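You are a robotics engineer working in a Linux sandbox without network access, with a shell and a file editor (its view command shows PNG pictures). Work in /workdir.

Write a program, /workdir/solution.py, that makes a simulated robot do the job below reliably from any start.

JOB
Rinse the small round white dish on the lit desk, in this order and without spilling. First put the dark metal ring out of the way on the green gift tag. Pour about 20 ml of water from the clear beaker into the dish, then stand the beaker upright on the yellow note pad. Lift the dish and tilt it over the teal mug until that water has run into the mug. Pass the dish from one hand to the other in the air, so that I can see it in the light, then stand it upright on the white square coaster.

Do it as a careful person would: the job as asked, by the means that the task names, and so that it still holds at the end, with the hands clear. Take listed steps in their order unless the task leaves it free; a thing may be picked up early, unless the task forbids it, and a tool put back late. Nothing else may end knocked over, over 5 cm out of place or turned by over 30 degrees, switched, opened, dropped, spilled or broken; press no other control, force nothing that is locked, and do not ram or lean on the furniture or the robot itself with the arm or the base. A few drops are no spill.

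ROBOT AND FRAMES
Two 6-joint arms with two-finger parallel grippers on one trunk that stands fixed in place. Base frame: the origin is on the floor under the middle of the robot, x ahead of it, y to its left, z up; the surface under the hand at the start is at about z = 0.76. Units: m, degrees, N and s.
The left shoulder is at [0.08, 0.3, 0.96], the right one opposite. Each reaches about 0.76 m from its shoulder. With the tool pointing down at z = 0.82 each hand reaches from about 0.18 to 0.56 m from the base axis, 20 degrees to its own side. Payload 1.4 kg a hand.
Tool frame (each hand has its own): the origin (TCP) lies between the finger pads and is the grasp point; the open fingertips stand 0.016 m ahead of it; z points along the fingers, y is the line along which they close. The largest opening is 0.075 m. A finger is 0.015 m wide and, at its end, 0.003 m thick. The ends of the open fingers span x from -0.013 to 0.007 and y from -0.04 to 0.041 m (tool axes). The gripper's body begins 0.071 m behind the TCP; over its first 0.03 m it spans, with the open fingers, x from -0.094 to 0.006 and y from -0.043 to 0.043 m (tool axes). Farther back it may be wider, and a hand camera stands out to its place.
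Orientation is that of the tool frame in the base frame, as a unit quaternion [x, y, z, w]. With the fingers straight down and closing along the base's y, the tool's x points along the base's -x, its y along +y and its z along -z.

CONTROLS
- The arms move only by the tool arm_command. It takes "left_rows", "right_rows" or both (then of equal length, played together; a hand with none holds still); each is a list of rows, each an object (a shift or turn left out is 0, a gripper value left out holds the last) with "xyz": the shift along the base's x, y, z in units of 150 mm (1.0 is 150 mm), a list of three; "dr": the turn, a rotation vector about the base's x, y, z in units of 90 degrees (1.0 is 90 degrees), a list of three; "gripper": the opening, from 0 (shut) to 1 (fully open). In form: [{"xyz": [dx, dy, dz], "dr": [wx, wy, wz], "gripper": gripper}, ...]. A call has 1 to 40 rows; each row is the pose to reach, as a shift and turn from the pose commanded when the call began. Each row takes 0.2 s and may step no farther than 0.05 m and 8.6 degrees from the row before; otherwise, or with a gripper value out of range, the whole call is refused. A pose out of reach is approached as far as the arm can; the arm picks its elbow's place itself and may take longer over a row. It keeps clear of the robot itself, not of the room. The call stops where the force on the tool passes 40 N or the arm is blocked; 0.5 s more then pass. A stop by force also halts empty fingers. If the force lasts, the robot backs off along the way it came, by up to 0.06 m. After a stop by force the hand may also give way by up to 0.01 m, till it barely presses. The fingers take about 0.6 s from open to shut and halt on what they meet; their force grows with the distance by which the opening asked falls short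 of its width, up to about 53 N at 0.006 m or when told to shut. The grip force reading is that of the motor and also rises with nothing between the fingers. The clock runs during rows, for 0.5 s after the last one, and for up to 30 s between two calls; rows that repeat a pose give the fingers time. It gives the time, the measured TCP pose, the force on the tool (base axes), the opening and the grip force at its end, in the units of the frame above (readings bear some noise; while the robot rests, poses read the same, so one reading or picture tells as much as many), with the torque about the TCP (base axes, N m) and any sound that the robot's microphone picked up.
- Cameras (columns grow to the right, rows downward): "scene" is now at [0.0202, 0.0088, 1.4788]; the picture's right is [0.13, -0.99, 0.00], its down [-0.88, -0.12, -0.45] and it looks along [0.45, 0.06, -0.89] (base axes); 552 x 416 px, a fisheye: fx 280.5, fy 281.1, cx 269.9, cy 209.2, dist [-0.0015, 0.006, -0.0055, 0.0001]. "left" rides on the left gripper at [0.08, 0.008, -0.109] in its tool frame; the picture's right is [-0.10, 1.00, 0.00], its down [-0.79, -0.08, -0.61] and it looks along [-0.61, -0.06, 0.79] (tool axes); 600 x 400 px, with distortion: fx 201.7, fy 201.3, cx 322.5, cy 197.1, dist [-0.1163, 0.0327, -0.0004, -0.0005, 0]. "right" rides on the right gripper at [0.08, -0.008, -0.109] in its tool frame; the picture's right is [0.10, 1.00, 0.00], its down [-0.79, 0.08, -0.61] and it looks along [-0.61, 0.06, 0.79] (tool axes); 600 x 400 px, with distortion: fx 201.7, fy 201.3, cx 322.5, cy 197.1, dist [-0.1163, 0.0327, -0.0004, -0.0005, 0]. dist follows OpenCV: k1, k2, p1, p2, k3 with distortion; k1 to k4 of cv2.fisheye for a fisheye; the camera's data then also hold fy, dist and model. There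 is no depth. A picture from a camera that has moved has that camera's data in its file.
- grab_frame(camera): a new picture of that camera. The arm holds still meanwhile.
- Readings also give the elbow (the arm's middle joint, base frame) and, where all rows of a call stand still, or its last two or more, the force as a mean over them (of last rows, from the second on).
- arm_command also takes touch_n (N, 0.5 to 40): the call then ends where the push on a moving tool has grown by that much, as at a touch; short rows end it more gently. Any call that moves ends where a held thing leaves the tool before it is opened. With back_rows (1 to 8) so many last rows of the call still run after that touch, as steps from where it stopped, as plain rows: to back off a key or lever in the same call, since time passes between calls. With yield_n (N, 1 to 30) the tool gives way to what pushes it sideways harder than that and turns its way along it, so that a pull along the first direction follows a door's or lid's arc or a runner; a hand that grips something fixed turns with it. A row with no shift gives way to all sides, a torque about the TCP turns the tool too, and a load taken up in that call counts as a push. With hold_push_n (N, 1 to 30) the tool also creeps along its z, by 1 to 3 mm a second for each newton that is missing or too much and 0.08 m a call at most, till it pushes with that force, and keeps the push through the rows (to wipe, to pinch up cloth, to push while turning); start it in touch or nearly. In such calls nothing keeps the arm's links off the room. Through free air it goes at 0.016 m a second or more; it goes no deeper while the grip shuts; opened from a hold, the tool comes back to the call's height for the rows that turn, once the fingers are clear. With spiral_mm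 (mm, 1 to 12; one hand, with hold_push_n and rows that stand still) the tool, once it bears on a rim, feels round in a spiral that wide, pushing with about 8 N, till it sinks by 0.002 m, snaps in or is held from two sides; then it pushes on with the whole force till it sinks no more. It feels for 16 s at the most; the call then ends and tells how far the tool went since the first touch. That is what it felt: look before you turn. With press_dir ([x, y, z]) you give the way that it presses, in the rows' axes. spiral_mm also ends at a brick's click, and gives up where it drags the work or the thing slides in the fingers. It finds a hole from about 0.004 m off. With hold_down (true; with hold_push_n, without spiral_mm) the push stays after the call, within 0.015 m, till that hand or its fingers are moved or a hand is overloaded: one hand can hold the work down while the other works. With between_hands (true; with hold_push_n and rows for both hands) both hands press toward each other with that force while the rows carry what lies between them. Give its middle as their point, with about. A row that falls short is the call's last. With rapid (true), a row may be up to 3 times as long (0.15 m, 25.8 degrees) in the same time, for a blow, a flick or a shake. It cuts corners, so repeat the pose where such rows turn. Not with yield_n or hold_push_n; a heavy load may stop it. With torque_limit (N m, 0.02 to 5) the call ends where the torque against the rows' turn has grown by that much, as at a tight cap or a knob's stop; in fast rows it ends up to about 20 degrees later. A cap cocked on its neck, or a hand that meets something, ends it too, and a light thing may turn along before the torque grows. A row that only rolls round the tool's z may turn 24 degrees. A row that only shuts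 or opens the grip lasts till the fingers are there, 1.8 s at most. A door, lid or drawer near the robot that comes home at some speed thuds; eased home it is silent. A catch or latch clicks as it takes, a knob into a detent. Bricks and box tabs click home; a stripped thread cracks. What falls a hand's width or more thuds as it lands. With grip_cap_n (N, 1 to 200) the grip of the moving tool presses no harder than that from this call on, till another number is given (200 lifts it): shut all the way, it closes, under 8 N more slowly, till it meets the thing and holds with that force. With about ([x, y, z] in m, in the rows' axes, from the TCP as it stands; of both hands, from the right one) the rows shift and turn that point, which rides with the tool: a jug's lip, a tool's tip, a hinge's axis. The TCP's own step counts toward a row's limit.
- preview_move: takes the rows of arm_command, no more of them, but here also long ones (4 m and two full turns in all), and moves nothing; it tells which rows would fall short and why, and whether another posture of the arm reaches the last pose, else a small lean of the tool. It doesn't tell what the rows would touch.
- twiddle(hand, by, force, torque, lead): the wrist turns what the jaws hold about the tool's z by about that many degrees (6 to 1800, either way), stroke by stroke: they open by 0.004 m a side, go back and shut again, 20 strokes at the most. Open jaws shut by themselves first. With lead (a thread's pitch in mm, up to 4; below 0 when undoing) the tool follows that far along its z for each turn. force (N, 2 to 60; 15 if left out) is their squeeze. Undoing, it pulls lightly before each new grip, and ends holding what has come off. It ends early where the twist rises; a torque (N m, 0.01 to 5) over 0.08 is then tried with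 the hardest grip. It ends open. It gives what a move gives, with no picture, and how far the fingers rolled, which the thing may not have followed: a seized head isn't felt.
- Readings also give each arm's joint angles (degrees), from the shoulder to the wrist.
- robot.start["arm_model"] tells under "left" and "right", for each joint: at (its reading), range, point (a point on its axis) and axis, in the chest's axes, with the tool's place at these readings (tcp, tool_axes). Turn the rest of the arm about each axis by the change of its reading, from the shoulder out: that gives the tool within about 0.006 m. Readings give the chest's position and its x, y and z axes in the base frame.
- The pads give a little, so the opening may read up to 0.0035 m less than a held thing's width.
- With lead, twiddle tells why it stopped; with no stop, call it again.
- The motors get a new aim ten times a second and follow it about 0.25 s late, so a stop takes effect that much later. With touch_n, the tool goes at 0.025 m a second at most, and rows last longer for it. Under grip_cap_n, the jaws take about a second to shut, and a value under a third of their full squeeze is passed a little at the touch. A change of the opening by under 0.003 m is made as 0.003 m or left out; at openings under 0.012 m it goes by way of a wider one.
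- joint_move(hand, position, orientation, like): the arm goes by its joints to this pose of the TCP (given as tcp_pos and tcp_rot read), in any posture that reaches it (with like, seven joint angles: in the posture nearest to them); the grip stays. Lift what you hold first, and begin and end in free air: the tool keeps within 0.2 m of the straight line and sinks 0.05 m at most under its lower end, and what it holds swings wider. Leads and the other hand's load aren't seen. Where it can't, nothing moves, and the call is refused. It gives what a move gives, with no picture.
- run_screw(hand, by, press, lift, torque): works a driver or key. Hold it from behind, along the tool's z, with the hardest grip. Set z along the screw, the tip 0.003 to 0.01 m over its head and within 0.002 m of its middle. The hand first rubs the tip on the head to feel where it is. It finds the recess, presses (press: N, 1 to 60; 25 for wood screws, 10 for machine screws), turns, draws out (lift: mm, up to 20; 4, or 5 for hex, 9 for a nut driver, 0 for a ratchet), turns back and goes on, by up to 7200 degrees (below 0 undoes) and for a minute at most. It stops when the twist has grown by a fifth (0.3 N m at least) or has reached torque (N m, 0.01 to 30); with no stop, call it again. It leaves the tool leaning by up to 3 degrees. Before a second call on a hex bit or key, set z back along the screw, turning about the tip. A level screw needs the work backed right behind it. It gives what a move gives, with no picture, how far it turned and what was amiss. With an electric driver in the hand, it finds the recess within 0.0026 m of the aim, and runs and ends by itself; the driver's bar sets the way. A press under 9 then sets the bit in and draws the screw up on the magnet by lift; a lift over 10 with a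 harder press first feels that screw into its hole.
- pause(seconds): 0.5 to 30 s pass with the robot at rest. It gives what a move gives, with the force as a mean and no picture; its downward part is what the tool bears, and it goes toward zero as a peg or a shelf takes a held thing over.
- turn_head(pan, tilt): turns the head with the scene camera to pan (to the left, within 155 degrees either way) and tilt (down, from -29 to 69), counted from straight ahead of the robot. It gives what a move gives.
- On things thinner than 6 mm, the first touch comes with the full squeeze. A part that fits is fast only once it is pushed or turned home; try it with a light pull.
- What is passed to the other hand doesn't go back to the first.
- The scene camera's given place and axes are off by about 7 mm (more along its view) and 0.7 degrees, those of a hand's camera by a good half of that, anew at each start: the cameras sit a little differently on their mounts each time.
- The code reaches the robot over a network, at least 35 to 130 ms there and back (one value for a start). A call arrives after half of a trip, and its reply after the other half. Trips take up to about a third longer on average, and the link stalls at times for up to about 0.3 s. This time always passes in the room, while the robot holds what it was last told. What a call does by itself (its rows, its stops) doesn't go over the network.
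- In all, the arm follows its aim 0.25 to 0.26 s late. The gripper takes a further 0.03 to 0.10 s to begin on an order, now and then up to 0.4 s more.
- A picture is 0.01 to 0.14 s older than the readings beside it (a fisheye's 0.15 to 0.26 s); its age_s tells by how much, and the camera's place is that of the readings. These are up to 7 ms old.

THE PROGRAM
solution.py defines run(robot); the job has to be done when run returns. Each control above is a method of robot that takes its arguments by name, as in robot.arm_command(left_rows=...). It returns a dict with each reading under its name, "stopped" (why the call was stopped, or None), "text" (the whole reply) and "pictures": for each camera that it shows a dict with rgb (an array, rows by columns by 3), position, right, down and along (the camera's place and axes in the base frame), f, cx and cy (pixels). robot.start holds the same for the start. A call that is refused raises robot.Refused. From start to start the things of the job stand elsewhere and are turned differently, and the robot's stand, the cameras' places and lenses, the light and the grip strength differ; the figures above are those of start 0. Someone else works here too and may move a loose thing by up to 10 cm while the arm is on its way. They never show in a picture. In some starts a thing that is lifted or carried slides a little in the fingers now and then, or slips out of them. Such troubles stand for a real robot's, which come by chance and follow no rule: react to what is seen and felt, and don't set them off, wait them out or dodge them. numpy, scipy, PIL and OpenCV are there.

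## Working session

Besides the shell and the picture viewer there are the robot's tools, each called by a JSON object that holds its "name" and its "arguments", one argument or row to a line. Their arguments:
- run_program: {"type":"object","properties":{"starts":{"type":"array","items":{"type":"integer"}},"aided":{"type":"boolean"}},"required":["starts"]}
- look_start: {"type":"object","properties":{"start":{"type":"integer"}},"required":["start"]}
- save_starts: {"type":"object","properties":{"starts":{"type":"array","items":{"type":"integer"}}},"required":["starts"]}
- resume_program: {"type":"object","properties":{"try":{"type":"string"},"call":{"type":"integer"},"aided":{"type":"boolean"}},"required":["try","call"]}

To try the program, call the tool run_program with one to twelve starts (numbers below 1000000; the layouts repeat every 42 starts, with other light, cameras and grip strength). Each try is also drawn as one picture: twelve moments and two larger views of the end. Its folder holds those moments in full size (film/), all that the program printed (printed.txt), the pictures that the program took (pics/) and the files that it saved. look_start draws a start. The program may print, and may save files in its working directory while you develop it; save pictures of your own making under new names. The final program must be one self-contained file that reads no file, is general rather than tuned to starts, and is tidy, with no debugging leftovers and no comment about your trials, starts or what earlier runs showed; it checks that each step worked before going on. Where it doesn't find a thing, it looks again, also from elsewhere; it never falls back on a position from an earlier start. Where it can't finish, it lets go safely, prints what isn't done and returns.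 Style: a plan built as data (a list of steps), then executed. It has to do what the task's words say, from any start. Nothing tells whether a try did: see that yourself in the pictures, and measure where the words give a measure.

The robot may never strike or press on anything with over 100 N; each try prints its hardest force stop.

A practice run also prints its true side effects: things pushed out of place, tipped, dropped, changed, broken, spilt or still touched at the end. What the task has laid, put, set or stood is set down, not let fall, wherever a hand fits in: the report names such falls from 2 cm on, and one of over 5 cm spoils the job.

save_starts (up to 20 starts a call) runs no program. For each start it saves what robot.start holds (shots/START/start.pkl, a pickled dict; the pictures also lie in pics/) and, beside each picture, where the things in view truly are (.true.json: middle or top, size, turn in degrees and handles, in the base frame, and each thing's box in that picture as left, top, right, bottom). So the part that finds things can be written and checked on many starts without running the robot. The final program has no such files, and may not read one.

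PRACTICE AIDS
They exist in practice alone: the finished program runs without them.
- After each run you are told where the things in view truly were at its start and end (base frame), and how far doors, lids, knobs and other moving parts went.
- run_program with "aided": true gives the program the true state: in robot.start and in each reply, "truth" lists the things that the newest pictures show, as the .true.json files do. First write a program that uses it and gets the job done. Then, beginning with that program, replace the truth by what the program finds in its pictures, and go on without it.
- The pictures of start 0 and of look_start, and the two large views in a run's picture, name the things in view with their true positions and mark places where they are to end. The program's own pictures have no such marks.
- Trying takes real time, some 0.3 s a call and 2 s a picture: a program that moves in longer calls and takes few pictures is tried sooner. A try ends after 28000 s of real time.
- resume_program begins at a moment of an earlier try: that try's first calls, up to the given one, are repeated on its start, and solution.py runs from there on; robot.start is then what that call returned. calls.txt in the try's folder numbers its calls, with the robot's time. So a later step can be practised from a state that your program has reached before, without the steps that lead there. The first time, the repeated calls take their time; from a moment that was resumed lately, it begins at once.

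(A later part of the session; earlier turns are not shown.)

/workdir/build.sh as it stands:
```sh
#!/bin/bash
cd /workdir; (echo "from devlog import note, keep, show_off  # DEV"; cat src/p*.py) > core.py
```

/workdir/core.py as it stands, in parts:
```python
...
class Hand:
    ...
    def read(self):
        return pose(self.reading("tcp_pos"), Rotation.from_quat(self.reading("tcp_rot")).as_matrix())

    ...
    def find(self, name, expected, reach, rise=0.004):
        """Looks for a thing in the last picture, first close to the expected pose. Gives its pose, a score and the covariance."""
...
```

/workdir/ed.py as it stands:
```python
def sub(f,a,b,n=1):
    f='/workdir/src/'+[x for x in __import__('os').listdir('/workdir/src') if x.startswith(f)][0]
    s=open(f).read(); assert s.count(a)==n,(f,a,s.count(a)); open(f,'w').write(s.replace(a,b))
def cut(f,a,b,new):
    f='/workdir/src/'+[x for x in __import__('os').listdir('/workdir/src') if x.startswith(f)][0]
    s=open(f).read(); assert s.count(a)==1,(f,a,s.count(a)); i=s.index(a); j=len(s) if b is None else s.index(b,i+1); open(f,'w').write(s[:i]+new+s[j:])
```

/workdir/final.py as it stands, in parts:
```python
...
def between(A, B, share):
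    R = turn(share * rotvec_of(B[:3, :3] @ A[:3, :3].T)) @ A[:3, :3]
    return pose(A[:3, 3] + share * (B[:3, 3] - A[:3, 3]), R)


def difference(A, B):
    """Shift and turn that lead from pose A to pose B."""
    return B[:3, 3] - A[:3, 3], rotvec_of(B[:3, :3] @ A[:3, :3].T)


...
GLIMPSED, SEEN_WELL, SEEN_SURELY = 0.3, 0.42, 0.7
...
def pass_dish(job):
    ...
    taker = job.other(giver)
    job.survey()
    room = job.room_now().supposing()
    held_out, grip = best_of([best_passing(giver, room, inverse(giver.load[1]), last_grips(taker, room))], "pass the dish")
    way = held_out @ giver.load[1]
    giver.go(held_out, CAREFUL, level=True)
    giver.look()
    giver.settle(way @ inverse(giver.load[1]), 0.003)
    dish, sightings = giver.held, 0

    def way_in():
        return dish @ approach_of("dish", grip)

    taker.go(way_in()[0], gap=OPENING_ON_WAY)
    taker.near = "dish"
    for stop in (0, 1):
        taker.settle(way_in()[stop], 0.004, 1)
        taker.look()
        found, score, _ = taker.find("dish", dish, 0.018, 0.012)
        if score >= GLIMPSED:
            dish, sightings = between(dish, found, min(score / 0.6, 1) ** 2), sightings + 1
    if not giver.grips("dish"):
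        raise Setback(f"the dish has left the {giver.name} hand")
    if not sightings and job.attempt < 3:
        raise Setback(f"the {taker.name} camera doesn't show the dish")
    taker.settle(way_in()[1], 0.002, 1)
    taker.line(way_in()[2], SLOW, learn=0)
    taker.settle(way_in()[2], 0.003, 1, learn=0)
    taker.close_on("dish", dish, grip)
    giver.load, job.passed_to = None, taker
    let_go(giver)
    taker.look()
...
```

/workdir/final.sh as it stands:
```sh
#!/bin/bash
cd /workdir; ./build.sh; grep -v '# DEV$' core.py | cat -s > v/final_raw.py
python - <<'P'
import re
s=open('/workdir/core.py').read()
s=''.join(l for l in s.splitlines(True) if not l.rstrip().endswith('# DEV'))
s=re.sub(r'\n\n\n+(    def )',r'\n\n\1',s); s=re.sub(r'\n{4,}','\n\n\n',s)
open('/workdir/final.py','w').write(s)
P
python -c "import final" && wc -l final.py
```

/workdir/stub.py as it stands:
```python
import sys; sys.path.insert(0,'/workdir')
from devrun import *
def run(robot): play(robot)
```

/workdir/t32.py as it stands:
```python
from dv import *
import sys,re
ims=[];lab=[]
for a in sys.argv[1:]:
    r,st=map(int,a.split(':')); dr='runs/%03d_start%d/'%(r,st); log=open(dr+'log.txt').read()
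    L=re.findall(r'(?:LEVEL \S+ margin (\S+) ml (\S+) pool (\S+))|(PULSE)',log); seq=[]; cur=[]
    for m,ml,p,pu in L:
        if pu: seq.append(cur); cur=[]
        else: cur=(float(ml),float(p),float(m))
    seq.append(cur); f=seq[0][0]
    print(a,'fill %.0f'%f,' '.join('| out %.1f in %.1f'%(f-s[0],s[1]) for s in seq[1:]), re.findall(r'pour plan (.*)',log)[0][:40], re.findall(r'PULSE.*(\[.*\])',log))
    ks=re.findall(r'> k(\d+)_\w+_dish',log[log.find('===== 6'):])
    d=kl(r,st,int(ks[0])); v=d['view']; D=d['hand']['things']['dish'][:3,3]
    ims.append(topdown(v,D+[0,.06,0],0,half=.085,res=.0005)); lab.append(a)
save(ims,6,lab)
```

View /workdir/v/m.png

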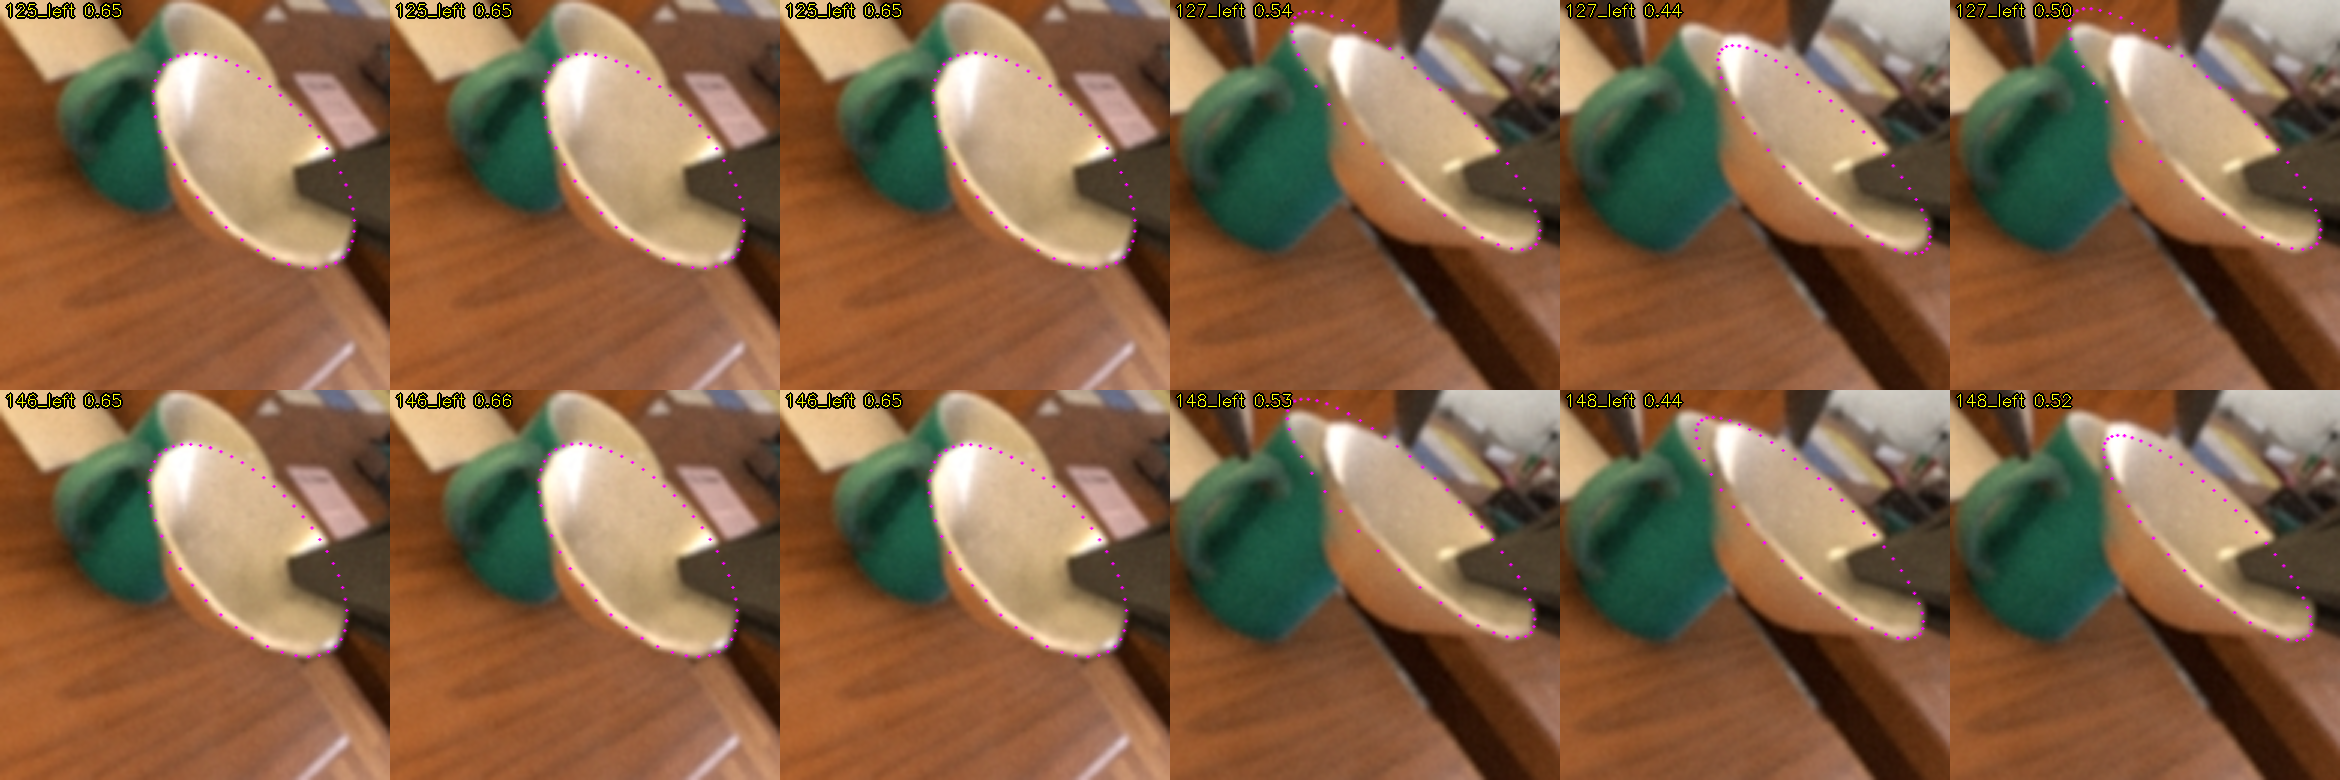

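```bash
cd /workdir; python - <<'E'
import glob,re,numpy as np
R=[]
for f in sorted(glob.glob('runs/0[234]*/log.txt')):
    s=open(f).read()
    if '===== 7' not in s or '===== 8' not in s: continue
    s=s[s.find('===== 7'):s.find('===== 8')]
    m=re.findall(r'spot (\w+) dish score (\S+) off \[([^\]]*)\]',s)
    if len(m)==2:
        a,b=[(float(x[1]),np.array(x[2].split(),float)) for x in m]; R.append((np.linalg.norm(b[1]),f[5:-8],a,b))
    else: print(f,len(m),'SETBACK' in s)
R.sort(key=lambda r:-r[0]); print(len(R), np.percentile([r[0] for r in R],[50,80,90,95]).round(1), np.percentile([np.linalg.norm(r[2][1]) for r in R],[50,80,90,95,100]).round(1))
for r in R[:14]: print('%.1f'%r[0],*r[1:])
print(np.percentile([r[2][0] for r in R],[0,5,10,25,50]),np.percentile([r[3][0] for r in R],[0,5,10,25,50]))
E
```

```text
runs/022_start6/log.txt 6 True
81 [ 3.7  5.8  7.6 11.8] [ 4.1  5.3  6.2  7.3 23.2]
24.4 032_start98 (0.62, array([ 0.2,  7.4, -2. ])) (0.43, array([-14.4, -16.8,  10.4]))
23.4 022_start14 (0.66, array([ 2.4,  2.9, -3.7])) (0.23, array([-16.7, -13.3,   9.7]))
20.2 041_start145 (0.42, array([-4.5,  1.6,  4.3])) (0.29, array([-14.7,   9.1,  10.4]))
12.5 041_start141 (0.52, array([-0.8,  1.3, -0.3])) (0.39, array([ 0.5, -9.3,  8.4]))
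11.8 030_start45 (0.44, array([ -3.8,   8.4, -21.3])) (0.46, array([-3.4,  8.2, -7.7]))
10.3 041_start142 (0.78, array([-4.2, -0.8,  3.2])) (0.53, array([ 3. , -8.3,  5.4]))
9.7 041_start150 (0.8, array([-4.9, -1.5,  2.8])) (0.58, array([ 3.9, -8.1,  3.6]))
7.6 028_start20 (0.59, array([-0.5,  2.8,  1.5])) (0.62, array([-0.1,  7.6,  0.6]))
7.6 044_start197 (0.85, array([-2.9,  2.9, -1.9])) (0.5, array([ 5.6,  3.6, -3.7]))
7.6 028_start28 (0.85, array([-2.6, -1.7,  0.9])) (0.7, array([ 1.2, -4.1, -6.3]))
6.7 039_start84 (0.9, array([-3.8,  3.7,  1.7])) (0.47, array([-5.7, -2.6,  2.5]))
6.6 026_start17 (0.47, array([-5.4,  1.9,  2.9])) (0.55, array([-1.3,  4.5, -4.6]))
6.4 032_start95 (0.78, array([-2.1,  3.4,  0.9])) (0.49, array([ 4.9,  3.2, -2.7]))
6.0 031_start71 (0.93, array([-3.4,  2.4,  0.2])) (0.47, array([ 3.7,  2.8, -3.8]))
[0.4  0.47 0.61 0.75 0.85] [0.22 0.38 0.46 0.52 0.62]
```

```bash
cd /workdir; python - <<'E'
from ed import *
sub('p9','''    dish, sightings = giver.held, 0
''','''    dish, weights = giver.held, [0.25]  # of the giver's own reading, and then of each sighting
''')
sub('p9','''        found, score, _ = taker.find("dish", dish, 0.018, 0.012)
        if score >= GLIMPSED:
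            dish, sightings = between(dish, found, min(score / 0.6, 1) ** 2), sightings + 1
''','''        reach = 0.009 / np.sqrt(sum(weights))  # a fit farther off has taken in something white behind the dish
        found, score, _ = taker.find("dish", dish, reach, 0.6 * reach)
        if score >= GLIMPSED and np.linalg.norm(difference(dish, found)[0]) < 1.3 * reach:
            weights.append(min(score / 0.7, 1) ** 2)
            dish = between(dish, found, weights[-1] / sum(weights))
''')
sub('p9','if not sightings and job.attempt < 3:','if len(weights) == 1 and job.attempt < 3:')
E
./final.sh; cp stub.py solution.py; sed -n '/^def pass_dish/,/^def check_places/p' final.py
```

```text
2059 final.py
def pass_dish(job):
    if job.passed_to:
        return
    giver = holding(job, "dish")
    taker = job.other(giver)
    job.survey()
    room = job.room_now().supposing()
    held_out, grip = best_of([best_passing(giver, room, inverse(giver.load[1]), last_grips(taker, room))], "pass the dish")
    way = held_out @ giver.load[1]
    giver.go(held_out, CAREFUL, level=True)
    giver.look()
    giver.settle(way @ inverse(giver.load[1]), 0.003)
    dish, weights = giver.held, [0.25]  # of the giver's own reading, and then of each sighting

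    def way_in():
        return dish @ approach_of("dish", grip)

    taker.go(way_in()[0], gap=OPENING_ON_WAY)
    taker.near = "dish"
    for stop in (0, 1):
        taker.settle(way_in()[stop], 0.004, 1)
        taker.look()
        reach = 0.009 / np.sqrt(sum(weights))  # a fit farther off has taken in something white behind the dish
        found, score, _ = taker.find("dish", dish, reach, 0.6 * reach)
        if score >= GLIMPSED and np.linalg.norm(difference(dish, found)[0]) < 1.3 * reach:
            weights.append(min(score / 0.7, 1) ** 2)
            dish = between(dish, found, weights[-1] / sum(weights))
    if not giver.grips("dish"):
        raise Setback(f"the dish has left the {giver.name} hand")
    if len(weights) == 1 and job.attempt < 3:
        raise Setback(f"the {taker.name} camera doesn't show the dish")
    taker.settle(way_in()[1], 0.002, 1)
    taker.line(way_in()[2], SLOW, learn=0)
    taker.settle(way_in()[2], 0.003, 1, learn=0)
    taker.close_on("dish", dish, grip)
    giver.load, job.passed_to = None, taker
    let_go(giver)
    taker.look()
    park(giver)


def check_places(job):
```

{"name": "run_program", "arguments": {
  "starts": [217,224,229,225,226,234]
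}}

```text
start 217: the program ran to its end; ended at 238 s after 128 calls; force stops 0; side effects: none; picture: runs/046_start217/film.png
truly, at the start (base frame, m): napkin ring middle [0.42, 0.03, 0.773], turned -90.0 degrees; gift tag middle [0.66, 0.087, 0.761], turned -87.0 degrees; water beaker middle [0.42, 0.17, 0.815], turned -90.0 degrees; pin dish middle [0.42, 0.03, 0.773], turned -90.0 degrees; note pad middle [0.546, 0.097, 0.766], turned 92.0 degrees; mug middle [0.447, -0.12, 0.807], turned 90.0 degrees; blank coaster middle [0.615, -0.105, 0.762], turned 13.0 degrees; bookplate middle [0.5, -0.4, 0.761], turned -94.0 degrees; copy paper stack middle [0.537, 0.36, 0.776], turned -90.0 degrees; desk light switch middle [0.588, -0.158, 0.866], slid to 0.012 (shut 0.0, open 0.012); stapler head middle [0.468, -0.54, 0.808], turned to -0.0 degrees (shut 0.0, open 12.0); stapler middle [0.47, -0.54, 0.78], turned -90.0 degrees; desk top drawer middle [0.547, 0.223, 0.663], slid to 0.0 (shut 0.0, open 0.368); printer test page button middle [0.63, 0.465, 0.912], slid to -0.0 (shut 0.0, open 0.002); printer power button middle [0.63, 0.495, 0.912], slid to -0.0 (shut 0.0, open 0.002); printer middle [0.611, 0.36, 0.834], turned -90.0 degrees
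truly, at the end (base frame, m): napkin ring middle [0.663, 0.087, 0.77], turned -95.0 degrees; gift tag middle [0.66, 0.087, 0.761], turned -87.0 degrees; water beaker middle [0.549, 0.096, 0.827], turned -68.0 degrees; pin dish middle [0.614, -0.106, 0.777], turned 146.0 degrees; note pad middle [0.546, 0.097, 0.766], turned 92.0 degrees; mug middle [0.447, -0.12, 0.807], turned 90.0 degrees; blank coaster middle [0.615, -0.105, 0.762], turned 13.0 degrees; stapler head middle [0.468, -0.54, 0.808], turned to -0.0 degrees (shut 0.0, open 12.0); bookplate middle [0.5, -0.4, 0.761], turned -94.0 degrees; copy paper stack middle [0.537, 0.36, 0.776], turned -90.0 degrees; stapler middle [0.47, -0.54, 0.78], turned -90.0 degrees; printer test page button middle [0.63, 0.465, 0.912], slid to -0.0 (shut 0.0, open 0.002); hole punch lever middle [0.487, -0.67, 0.883], turned to -0.0 degrees (shut 0.0, open 32.0); printer power button middle [0.63, 0.495, 0.912], slid to -0.0 (shut 0.0, open 0.002); desk light switch middle [0.588, -0.158, 0.866], slid to 0.012 (shut 0.0, open 0.012); hole punch ram middle [0.51, -0.67, 0.797], slid to -0.0 (shut 0.0, open 0.016)
truly, parts that move: desk light switch slides from 0 (shut) to 12 (open) mm: 12 at the start, 12 to 12 on the way, 12 at the end; stapler head turns from 0 (shut) to 12 (open) degrees: -0 at the start, -0 to -0 on the way, -0 at the end; desk top drawer slides from 0 (shut) to 368 (open) mm: 0 at the start, 0 to 0 on the way, 0 at the end; printer test page button slides from 0 (shut) to 2 (open) mm: -0 at the start, -0 to -0 on the way, -0 at the end; printer power button slides from 0 (shut) to 2 (open) mm: -0 at the start, -0 to -0 on the way, -0 at the end; hole punch lever turns from 0 (shut) to 32 (open) degrees: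 -0 at the start, -0 to -0 on the way, -0 at the end; hole punch ram slides from 0 (shut) to 16 (open) mm: -0 at the start, -0 to -0 on the way, -0 at the end; desk middle drawer slides from 0 (shut) to 368 (open) mm: 0 at the start, 0 to 0 on the way, 0 at the end

start 224: the program ran to its end; ended at 259 s after 141 calls; force stops 0; side effects: none; picture: runs/046_start224/film.png
truly, at the start (base frame, m): napkin ring middle [0.47, -0.07, 0.773], turned -90.0 degrees; gift tag middle [0.698, 0.0, 0.761], turned -5.0 degrees; water beaker middle [0.445, 0.032, 0.815], turned 29.0 degrees; pin dish middle [0.47, -0.07, 0.773], turned -90.0 degrees; note pad middle [0.587, 0.022, 0.766], turned -64.0 degrees; mug middle [0.454, -0.201, 0.807], turned 67.0 degrees; blank coaster middle [0.708, -0.116, 0.762], turned -116.0 degrees; copy paper stack middle [0.587, 0.26, 0.776], turned -90.0 degrees; desk light switch middle [0.638, -0.258, 0.866], slid to 0.012 (shut 0.0, open 0.012); bookplate middle [0.55, -0.5, 0.761], turned -94.0 degrees; folded glasses middle [0.48, 0.56, 0.781], turned -140.0 degrees; printer power button middle [0.68, 0.395, 0.912], slid to -0.0 (shut 0.0, open 0.002); computer power button middle [0.538, 0.6, 0.874], slid to -0.0 (shut 0.0, open 0.002); desk top drawer middle [0.597, 0.123, 0.663], slid to 0.0 (shut 0.0, open 0.368); printer middle [0.661, 0.26, 0.834], turned -90.0 degrees; stapler head middle [0.518, -0.64, 0.808], turned to -0.0 degrees (shut 0.0, open 12.0)
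truly, at the end (base frame, m): napkin ring middle [0.694, -0.006, 0.77], turned -76.0 degrees; gift tag middle [0.701, 0.001, 0.761], turned -5.0 degrees; water beaker middle [0.587, 0.019, 0.827], turned 36.0 degrees; pin dish middle [0.709, -0.116, 0.777], turned 160.0 degrees; note pad middle [0.587, 0.022, 0.766], turned -64.0 degrees; mug middle [0.454, -0.201, 0.807], turned 67.0 degrees; blank coaster middle [0.708, -0.116, 0.762], turned -116.0 degrees; bookplate middle [0.55, -0.5, 0.761], turned -94.0 degrees; copy paper stack middle [0.587, 0.26, 0.776], turned -90.0 degrees; desk light switch middle [0.638, -0.258, 0.866], slid to 0.012 (shut 0.0, open 0.012); stapler head middle [0.518, -0.64, 0.808], turned to -0.0 degrees (shut 0.0, open 12.0); printer test page button middle [0.68, 0.365, 0.912], slid to -0.0 (shut 0.0, open 0.002); printer power button middle [0.68, 0.395, 0.912], slid to -0.0 (shut 0.0, open 0.002); stapler middle [0.52, -0.64, 0.78], turned -90.0 degrees
truly, parts that move: desk light switch slides from 0 (shut) to 12 (open) mm: 12 at the start, 12 to 12 on the way, 12 at the end; printer power button slides from 0 (shut) to 2 (open) mm: -0 at the start, -0 to -0 on the way, -0 at the end; computer power button slides from 0 (shut) to 2 (open) mm: -0 at the start, -0 to -0 on the way, -0 at the end; desk top drawer slides from 0 (shut) to 368 (open) mm: 0 at the start, 0 to 0 on the way, 0 at the end; stapler head turns from 0 (shut) to 12 (open) degrees: -0 at the start, -0 to -0 on the way, -0 at the end; desk middle drawer slides from 0 (shut) to 368 (open) mm: 0 at the start, 0 to 0 on the way, 0 at the end; printer test page button slides from 0 (shut) to 2 (open) mm: -0 at the start, -0 to -0 on the way, -0 at the end; printer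 toner lid turns from 0 (shut) to 80 (open) degrees: -0 at the start, -0 to -0 on the way, -0 at the end

start 229: the program ran to its end; ended at 238 s after 136 calls; force stops 0; side effects: none; picture: runs/046_start229/film.png
truly, at the start (base frame, m): napkin ring middle [0.47, -0.02, 0.773], turned -90.0 degrees; gift tag middle [0.593, -0.014, 0.761], turned 99.0 degrees; water beaker middle [0.436, 0.085, 0.815], turned 101.0 degrees; pin dish middle [0.47, -0.02, 0.773], turned -90.0 degrees; note pad middle [0.565, 0.115, 0.766], turned -90.0 degrees; mug middle [0.447, -0.177, 0.807], turned 128.0 degrees; blank coaster middle [0.711, 0.002, 0.762], turned -66.0 degrees; copy paper stack middle [0.587, 0.31, 0.776], turned -90.0 degrees; bookplate middle [0.55, -0.45, 0.761], turned -94.0 degrees; desk light switch middle [0.638, -0.208, 0.866], slid to 0.012 (shut 0.0, open 0.012); printer test page button middle [0.68, 0.415, 0.912], slid to -0.0 (shut 0.0, open 0.002); printer power button middle [0.68, 0.445, 0.912], slid to -0.0 (shut 0.0, open 0.002); stapler head middle [0.518, -0.59, 0.808], turned to -0.0 degrees (shut 0.0, open 12.0); desk top drawer middle [0.597, 0.173, 0.663], slid to 0.0 (shut 0.0, open 0.368); stapler middle [0.52, -0.59, 0.78], turned -90.0 degrees; folded glasses middle [0.48, 0.61, 0.781], turned -140.0 degrees
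truly, at the end (base frame, m): napkin ring middle [0.596, -0.011, 0.77], turned -95.0 degrees; gift tag middle [0.593, -0.014, 0.761], turned 99.0 degrees; water beaker middle [0.566, 0.114, 0.827], turned 111.0 degrees; pin dish middle [0.698, -0.003, 0.777], turned 165.0 degrees; note pad middle [0.565, 0.115, 0.766], turned -90.0 degrees; mug middle [0.447, -0.177, 0.807], turned 128.0 degrees; blank coaster middle [0.711, 0.002, 0.762], turned -66.0 degrees; bookplate middle [0.55, -0.45, 0.761], turned -94.0 degrees; stapler head middle [0.518, -0.59, 0.808], turned to -0.0 degrees (shut 0.0, open 12.0); copy paper stack middle [0.587, 0.31, 0.776], turned -90.0 degrees; stapler middle [0.52, -0.59, 0.78], turned -90.0 degrees; desk light switch middle [0.638, -0.208, 0.866], slid to 0.012 (shut 0.0, open 0.012); printer test page button middle [0.68, 0.415, 0.912], slid to -0.0 (shut 0.0, open 0.002); printer power button middle [0.68, 0.445, 0.912], slid to -0.0 (shut 0.0, open 0.002); hole punch lever middle [0.537, -0.72, 0.883], turned to -0.0 degrees (shut 0.0, open 32.0)
truly, parts that move: desk light switch slides from 0 (shut) to 12 (open) mm: 12 at the start, 12 to 12 on the way, 12 at the end; printer test page button slides from 0 (shut) to 2 (open) mm: -0 at the start, -0 to -0 on the way, -0 at the end; printer power button slides from 0 (shut) to 2 (open) mm: -0 at the start, -0 to -0 on the way, -0 at the end; stapler head turns from 0 (shut) to 12 (open) degrees: -0 at the start, -0 to -0 on the way, -0 at the end; desk top drawer slides from 0 (shut) to 368 (open) mm: 0 at the start, 0 to 0 on the way, 0 at the end; computer power button slides from 0 (shut) to 2 (open) mm: -0 at the start, -0 to -0 on the way, -0 at the end; hole punch lever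 turns from 0 (shut) to 32 (open) degrees: -0 at the start, -0 to -0 on the way, -0 at the end; desk middle drawer slides from 0 (shut) to 368 (open) mm: 0 at the start, 0 to 0 on the way, 0 at the end

start 225: the program ran to its end; ended at 241 s after 129 calls; force stops 0; side effects: none; picture: runs/046_start225/film.png
truly, at the start (base frame, m): napkin ring middle [0.47, -0.02, 0.773], turned -90.0 degrees; gift tag middle [0.695, -0.048, 0.761], turned -166.0 degrees; water beaker middle [0.459, 0.07, 0.815], turned 1.0 degrees; pin dish middle [0.47, -0.02, 0.773], turned -90.0 degrees; note pad middle [0.565, 0.115, 0.766], turned -90.0 degrees; mug middle [0.426, -0.162, 0.807], turned -76.0 degrees; blank coaster middle [0.599, -0.073, 0.762], turned -80.0 degrees; copy paper stack middle [0.587, 0.31, 0.776], turned -90.0 degrees; bookplate middle [0.55, -0.45, 0.761], turned -94.0 degrees; desk light switch middle [0.638, -0.208, 0.866], slid to 0.012 (shut 0.0, open 0.012); stapler head middle [0.518, -0.59, 0.808], turned to -0.0 degrees (shut 0.0, open 12.0); desk top drawer middle [0.597, 0.173, 0.663], slid to 0.0 (shut 0.0, open 0.368); stapler middle [0.52, -0.59, 0.78], turned -90.0 degrees; folded glasses middle [0.48, 0.61, 0.781], turned -140.0 degrees; printer middle [0.661, 0.31, 0.834], turned -90.0 degrees; computer power button middle [0.538, 0.65, 0.874], slid to -0.0 (shut 0.0, open 0.002)
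truly, at the end (base frame, m): napkin ring middle [0.7, -0.047, 0.77], turned -86.0 degrees; gift tag middle [0.695, -0.048, 0.761], turned -166.0 degrees; water beaker middle [0.569, 0.113, 0.827], turned 23.0 degrees; pin dish middle [0.604, -0.072, 0.777], turned 173.0 degrees; note pad middle [0.565, 0.115, 0.766], turned -90.0 degrees; mug middle [0.426, -0.162, 0.807], turned -76.0 degrees; blank coaster middle [0.599, -0.073, 0.762], turned -80.0 degrees; bookplate middle [0.55, -0.45, 0.761], turned -94.0 degrees; stapler head middle [0.518, -0.59, 0.808], turned to -0.0 degrees (shut 0.0, open 12.0); copy paper stack middle [0.587, 0.31, 0.776], turned -90.0 degrees; stapler middle [0.52, -0.59, 0.78], turned -90.0 degrees; printer test page button middle [0.68, 0.415, 0.912], slid to -0.0 (shut 0.0, open 0.002); printer power button middle [0.68, 0.445, 0.912], slid to -0.0 (shut 0.0, open 0.002); hole punch lever middle [0.537, -0.72, 0.883], turned to -0.0 degrees (shut 0.0, open 32.0)
truly, parts that move: desk light switch slides from 0 (shut) to 12 (open) mm: 12 at the start, 12 to 12 on the way, 12 at the end; stapler head turns from 0 (shut) to 12 (open) degrees: -0 at the start, -0 to -0 on the way, -0 at the end; desk top drawer slides from 0 (shut) to 368 (open) mm: 0 at the start, 0 to 0 on the way, 0 at the end; computer power button slides from 0 (shut) to 2 (open) mm: -0 at the start, -0 to -0 on the way, -0 at the end; hole punch lever turns from 0 (shut) to 32 (open) degrees: -0 at the start, -0 to -0 on the way, -0 at the end; desk middle drawer slides from 0 (shut) to 368 (open) mm: 0 at the start, 0 to 0 on the way, 0 at the end; printer toner lid turns from 0 (shut) to 80 (open) degrees: -0 at the start, -0 to -0 on the way, -0 at the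 end; printer test page button slides from 0 (shut) to 2 (open) mm: -0 at the start, -0 to -0 on the way, -0 at the end

start 226: the program ran to its end; ended at 247 s after 131 calls; force stops 0; side effects: none; picture: runs/046_start226/film.png
truly, at the start (base frame, m): napkin ring middle [0.42, 0.03, 0.773], turned -90.0 degrees; gift tag middle [0.54, 0.085, 0.761], turned -90.0 degrees; water beaker middle [0.398, 0.13, 0.815], turned -14.0 degrees; pin dish middle [0.42, 0.03, 0.773], turned -90.0 degrees; note pad middle [0.515, 0.165, 0.766], turned -90.0 degrees; mug middle [0.4, -0.087, 0.807], turned -23.0 degrees; blank coaster middle [0.58, -0.086, 0.762], turned -18.0 degrees; copy paper stack middle [0.537, 0.36, 0.776], turned -90.0 degrees; bookplate middle [0.5, -0.4, 0.761], turned -94.0 degrees; desk light switch middle [0.588, -0.158, 0.866], slid to 0.012 (shut 0.0, open 0.012); stapler head middle [0.468, -0.54, 0.808], turned to -0.0 degrees (shut 0.0, open 12.0); stapler middle [0.47, -0.54, 0.78], turned -90.0 degrees; desk top drawer middle [0.547, 0.223, 0.663], slid to 0.0 (shut 0.0, open 0.368); printer test page button middle [0.63, 0.465, 0.912], slid to -0.0 (shut 0.0, open 0.002); printer power button middle [0.63, 0.495, 0.912], slid to -0.0 (shut 0.0, open 0.002); printer middle [0.611, 0.36, 0.834], turned -90.0 degrees
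truly, at the end (base frame, m): napkin ring middle [0.551, 0.087, 0.77], turned -48.0 degrees; gift tag middle [0.54, 0.085, 0.761], turned -90.0 degrees; water beaker middle [0.517, 0.164, 0.827], turned 28.0 degrees; pin dish middle [0.58, -0.087, 0.777], turned 136.0 degrees; note pad middle [0.515, 0.165, 0.766], turned -90.0 degrees; mug middle [0.4, -0.087, 0.807], turned -23.0 degrees; blank coaster middle [0.58, -0.086, 0.762], turned -19.0 degrees; stapler head middle [0.468, -0.54, 0.808], turned to -0.0 degrees (shut 0.0, open 12.0); bookplate middle [0.5, -0.4, 0.761], turned -94.0 degrees; copy paper stack middle [0.537, 0.36, 0.776], turned -90.0 degrees; stapler middle [0.47, -0.54, 0.78], turned -90.0 degrees; printer test page button middle [0.63, 0.465, 0.912], slid to -0.0 (shut 0.0, open 0.002); printer power button middle [0.63, 0.495, 0.912], slid to -0.0 (shut 0.0, open 0.002); hole punch lever middle [0.487, -0.67, 0.883], turned to -0.0 degrees (shut 0.0, open 32.0); hole punch ram middle [0.51, -0.67, 0.797], slid to -0.0 (shut 0.0, open 0.016); hole punch middle [0.5, -0.67, 0.791], turned -90.0 degrees
truly, parts that move: desk light switch slides from 0 (shut) to 12 (open) mm: 12 at the start, 12 to 12 on the way, 12 at the end; stapler head turns from 0 (shut) to 12 (open) degrees: -0 at the start, -0 to -0 on the way, -0 at the end; desk top drawer slides from 0 (shut) to 368 (open) mm: 0 at the start, 0 to 0 on the way, 0 at the end; printer test page button slides from 0 (shut) to 2 (open) mm: -0 at the start, -0 to -0 on the way, -0 at the end; printer power button slides from 0 (shut) to 2 (open) mm: -0 at the start, -0 to -0 on the way, -0 at the end; hole punch lever turns from 0 (shut) to 32 (open) degrees: -0 at the start, -0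 to -0 on the way, -0 at the end; hole punch ram slides from 0 (shut) to 16 (open) mm: -0 at the start, -0 to -0 on the way, -0 at the end; desk middle drawer slides from 0 (shut) to 368 (open) mm: 0 at the start, 0 to 0 on the way, 0 at the end

start 234: the program ran to its end; ended at 240 s after 130 calls; force stops 0; side effects: none; picture: runs/046_start234/film.png
truly, at the start (base frame, m): napkin ring middle [0.42, -0.02, 0.773], turned -90.0 degrees; gift tag middle [0.645, 0.076, 0.761], turned -174.0 degrees; water beaker middle [0.398, 0.071, 0.815], turned 1.0 degrees; pin dish middle [0.42, -0.02, 0.773], turned -90.0 degrees; note pad middle [0.541, 0.019, 0.766], turned -71.0 degrees; mug middle [0.388, -0.189, 0.807], turned 61.0 degrees; blank coaster middle [0.63, -0.143, 0.762], turned -46.0 degrees; copy paper stack middle [0.537, 0.31, 0.776], turned -90.0 degrees; desk light switch middle [0.588, -0.208, 0.866], slid to 0.012 (shut 0.0, open 0.012); bookplate middle [0.5, -0.45, 0.761], turned -94.0 degrees; printer test page button middle [0.63, 0.415, 0.912], slid to -0.0 (shut 0.0, open 0.002); printer power button middle [0.63, 0.445, 0.912], slid to -0.0 (shut 0.0, open 0.002); desk top drawer middle [0.547, 0.173, 0.663], slid to 0.0 (shut 0.0, open 0.368); stapler head middle [0.468, -0.59, 0.808], turned to -0.0 degrees (shut 0.0, open 12.0); printer middle [0.611, 0.31, 0.834], turned -90.0 degrees; stapler middle [0.47, -0.59, 0.78], turned -90.0 degrees
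truly, at the end (base frame, m): napkin ring middle [0.65, 0.068, 0.77], turned -105.0 degrees; gift tag middle [0.645, 0.076, 0.761], turned -174.0 degrees; water beaker middle [0.543, 0.017, 0.827], turned 30.0 degrees; pin dish middle [0.63, -0.143, 0.777], turned 142.0 degrees; note pad middle [0.541, 0.019, 0.766], turned -71.0 degrees; mug middle [0.388, -0.189, 0.807], turned 61.0 degrees; blank coaster middle [0.63, -0.143, 0.762], turned -46.0 degrees; bookplate middle [0.5, -0.45, 0.761], turned -94.0 degrees; copy paper stack middle [0.537, 0.31, 0.776], turned -90.0 degrees; stapler head middle [0.468, -0.59, 0.808], turned to -0.0 degrees (shut 0.0, open 12.0); printer test page button middle [0.63, 0.415, 0.912], slid to -0.0 (shut 0.0, open 0.002); stapler middle [0.47, -0.59, 0.78], turned -90.0 degrees; printer power button middle [0.63, 0.445, 0.912], slid to -0.0 (shut 0.0, open 0.002); hole punch lever middle [0.487, -0.72, 0.883], turned to -0.0 degrees (shut 0.0, open 32.0); printer middle [0.611, 0.31, 0.834], turned -90.0 degrees; hole punch ram middle [0.51, -0.72, 0.797], slid to -0.0 (shut 0.0, open 0.016)
truly, parts that move: desk light switch slides from 0 (shut) to 12 (open) mm: 12 at the start, 12 to 12 on the way, 12 at the end; printer test page button slides from 0 (shut) to 2 (open) mm: -0 at the start, -0 to -0 on the way, -0 at the end; printer power button slides from 0 (shut) to 2 (open) mm: -0 at the start, -0 to -0 on the way, -0 at the end; desk top drawer slides from 0 (shut) to 368 (open) mm: 0 at the start, 0 to 0 on the way, 0 at the end; stapler head turns from 0 (shut) to 12 (open) degrees: -0 at the start, -0 to -0 on the way, -0 at the end; hole punch lever turns from 0 (shut) to 32 (open) degrees: -0 at the start, -0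 to -0 on the way, -0 at the end; hole punch ram slides from 0 (shut) to 16 (open) mm: -0 at the start, -0 to -0 on the way, -0 at the end; desk middle drawer slides from 0 (shut) to 368 (open) mm: 0 at the start, 0 to 0 on the way, 0 at the end
```

```bash
cd /workdir; grep -E "SETBACK|MOVED|SHORT|!!|RESYNC|^hidden|^moved" runs/046_*/log.txt | cut -c1-200; for f in runs/046_*/log.txt; do echo $f; sed -n '/===== 7/,/===== 9/p' $f | grep -E "^spot .* dish|^held .* dish|^grip .* 0 ->" | cut -c1-100 | sed -n 2,6p; done; python t32.py $(ls runs | grep ^046_start | sed 's/046_start/46:/')
```

```text
runs/046_start217/log.txt
spot right dish score 0.79 off [-2.8  1.6  1.3] sd [0.3 0.7 0.9]
spot right dish score 0.67 off [ 0.3  1.7 -2.1] sd [0.3 0.7 0.8]
grip right 0 -> 0.0038 57.7 [ 0.3911 -0.0329  0.8993] [-2.4, -2.4, 0.4]
held right dish score 0.00 moved [0. 0. 0.] [0. 0. 0.] gap 0.0036
held right dish score 0.98 moved [-0.4  1.   2.1] [ 0.1 -1.   0.1] gap 0.0036
runs/046_start224/log.txt
spot right dish score 0.64 off [-2.8  4.4  0.3] sd [0.6 0.9 1.1]
spot right dish score 0.36 off [-2.7 -2.8  3.4] sd [1.  1.7 1.7]
grip right 0 -> 0.0029 53.4 [ 0.4382 -0.032   0.898 ] [-1.0, 0.0, 1.1]
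held right dish score 0.17 moved [0. 0. 0.] [0. 0. 0.] gap 0.0027
held right dish score 0.86 moved [-1.2 -0.6  1.1] [-0.3 -4.7 -0.9] gap 0.0027
runs/046_start225/log.txt
spot right dish score 0.76 off [-1.6 -0.9  2.3] sd [0.3 0.7 1. ]
spot right dish score 0.50 off [ 2.5  0.2 -1.2] sd [0.4 1.7 1.9]
grip right 0 -> 0.0024 60.5 [ 0.4493 -0.0328  0.9013] [-2.0, -2.0, -0.3]
held right dish score 0.03 moved [0. 0. 0.] [0. 0. 0.] gap 0.0021
held right dish score 0.78 moved [-2.3  1.2  2.4] [-0.3 -4.2  0.5] gap 0.0021
runs/046_start226/log.txt
spot right dish score 0.68 off [-3.6 -1.3  0.6] sd [0.3 0.9 1.1]
spot right dish score 0.35 off [ 1.6  2.2 -3.3] sd [0.4 2.7 2.5]
grip right 0 -> 0.0031 55.8 [ 0.3896 -0.0344  0.9376] [-1.6, -1.4, 0.0]
held right dish score 0.01 moved [0. 0. 0.] [0. 0. 0.] gap 0.0031
held right dish score 0.78 moved [-1.4  1.3  3. ] [ 0.6 -3.5  0.4] gap 0.0031
runs/046_start229/log.txt
spot right dish score 0.54 off [-3.1  2.1  2.3] sd [0.9 1.1 1. ]
spot right dish score 0.32 off [-1.8 -4.3  2.1] sd [0.9 1.7 0.8]
grip right 0 -> 0.0023 51.0 [ 0.4738 -0.0362  0.9332] [-2.1, 0.1, -0.6]
held right dish score 0.06 moved [0. 0. 0.] [0. 0. 0.] gap 0.002
held right dish score 0.99 moved [-2.4  0.5  3.6] [-2.2 -3.   1. ] gap 0.002
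runs/046_start234/log.txt
spot right dish score 0.79 off [-4.4  1.6  1. ] sd [0.3 0.9 0.9]
spot right dish score 0.49 off [ 2.  -1.2 -0.2] sd [0.3 1.2 0.8]
grip right 0 -> 0.0026 58.2 [ 0.3897 -0.026   0.8953] [-0.9, -1.7, 0.1]
held right dish score 0.03 moved [0. 0. 0.] [0. 0. 0.] gap 0.0022
held right dish score 0.89 moved [-5.3  0.1  3. ] [ 1.6 -6.1  0.3] gap 0.0022
46:217 fill 134 | out 22.0 in 20.6 left -70.0 50.0 ['[5.3 5.9 6.4 7.  7.5]']
46:224 fill 131 | out 12.4 in 17.0 | out 25.7 in 22.8 left -60.00000000000001 50.0 ['[5.3 5.9 6.4 7.  7.5]', '[4.6 4.9]']
46:225 fill 119 | out 18.8 in 18.5 left -110.0 60.0 ['[5.3 5.9 6.4 7.  7.5]']
46:226 fill 141 | out 19.6 in 21.1 left -109.99999999999999 59.999999999999 ['[5.3 5.9 6.4 7.  7.5]']
46:229 fill 127 | out 18.6 in 19.0 left -59.99999999999999 50.0 ['[5.3 5.9 6.4 7.  7.5]']
46:234 fill 131 | out 16.7 in 20.6 left -59.99999999999999 50.0 ['[5.3 5.9 6.4 7.  7.5]']
```

View /workdir/v/m.png

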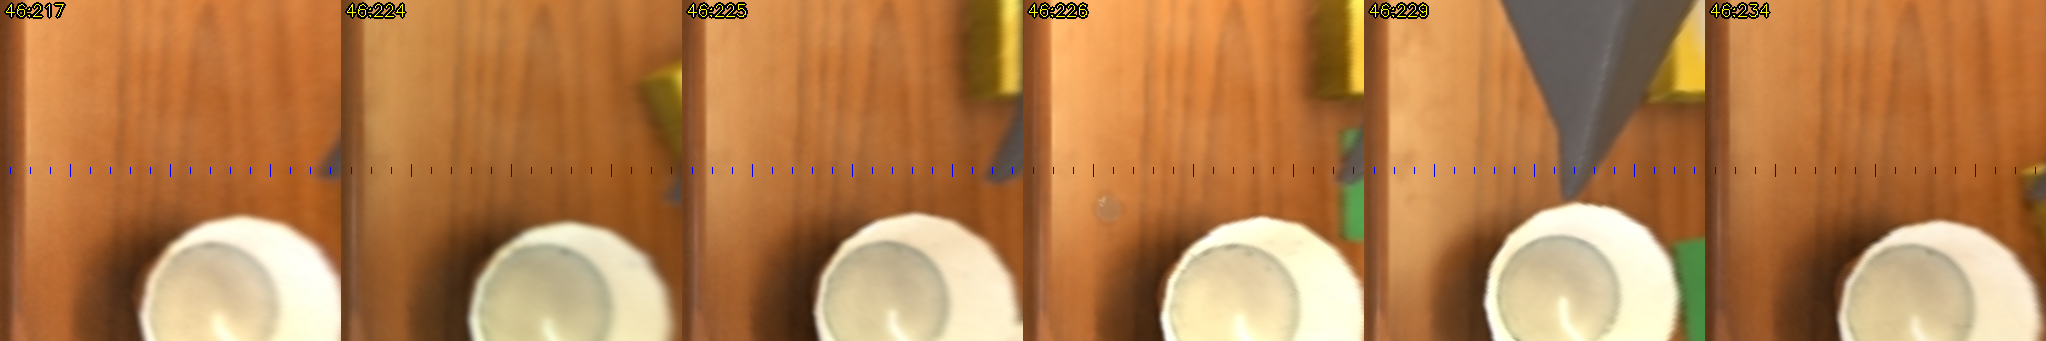

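```bash
cd /workdir && ./final.sh; cp final.py solution.py; wc -l solution.py; python -c "import ast;ast.parse(open('solution.py').read())"; grep -n "open(\|DEV\|import " solution.py | head -30; sed -n 1,60p solution.py
```

```text
2059 final.py
2059 solution.py
7:import contextlib
8:import copy
9:import itertools
11:import cv2
12:import numpy as np
13:from scipy.ndimage import gaussian_filter1d
14:from scipy.spatial.transform import Rotation
"""Rinses the dish: ring to the tag, water into the dish, beaker to the pad, dish emptied, passed and put on the coaster.

The head camera finds the desk and the things on it. The hand cameras correct the arms' errors before
each grip and each set-down, and gauge the water. PLAN, at the end, lists the steps.
"""

import contextlib
import copy
import itertools

import cv2
import numpy as np
from scipy.ndimage import gaussian_filter1d
from scipy.spatial.transform import Rotation

# ----------------------------------------------------------------------------
# Geometry. Lengths are in m, angles in degrees, poses are 4 x 4 matrices.
# ----------------------------------------------------------------------------

EX, EY, UP = np.eye(3)


def vec(*values):
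    return np.array(values, float)


def unit(v):
    return v / np.maximum(np.linalg.norm(v, axis=-1, keepdims=True), 1e-12)


def turn(rotvec):
    return Rotation.from_rotvec(rotvec, degrees=True).as_matrix()


def rotvec_of(R):
    return Rotation.from_matrix(R).as_rotvec(degrees=True)


def heading_vec(heading):
    return about(UP, heading) @ EX


def heading_of(v):
    return float(np.degrees(np.arctan2(v[1], v[0])))


def angle_between(a, b):
    return float(np.degrees(np.arccos(np.clip(unit(a) @ unit(b), -1, 1))))


def pose(p=(0, 0, 0), R=np.eye(3)):
    """A pose, or rows of poses from rows of places or axes."""
    T = np.zeros(np.broadcast_shapes(np.shape(p)[:-1], np.shape(R)[:-2]) + (4, 4))
    T[..., :3, :3], T[..., :3, 3], T[..., 3, 3] = R, p, 1
    return T


def about(axis, angle):
    return turn(np.multiply.outer(angle, axis))
```

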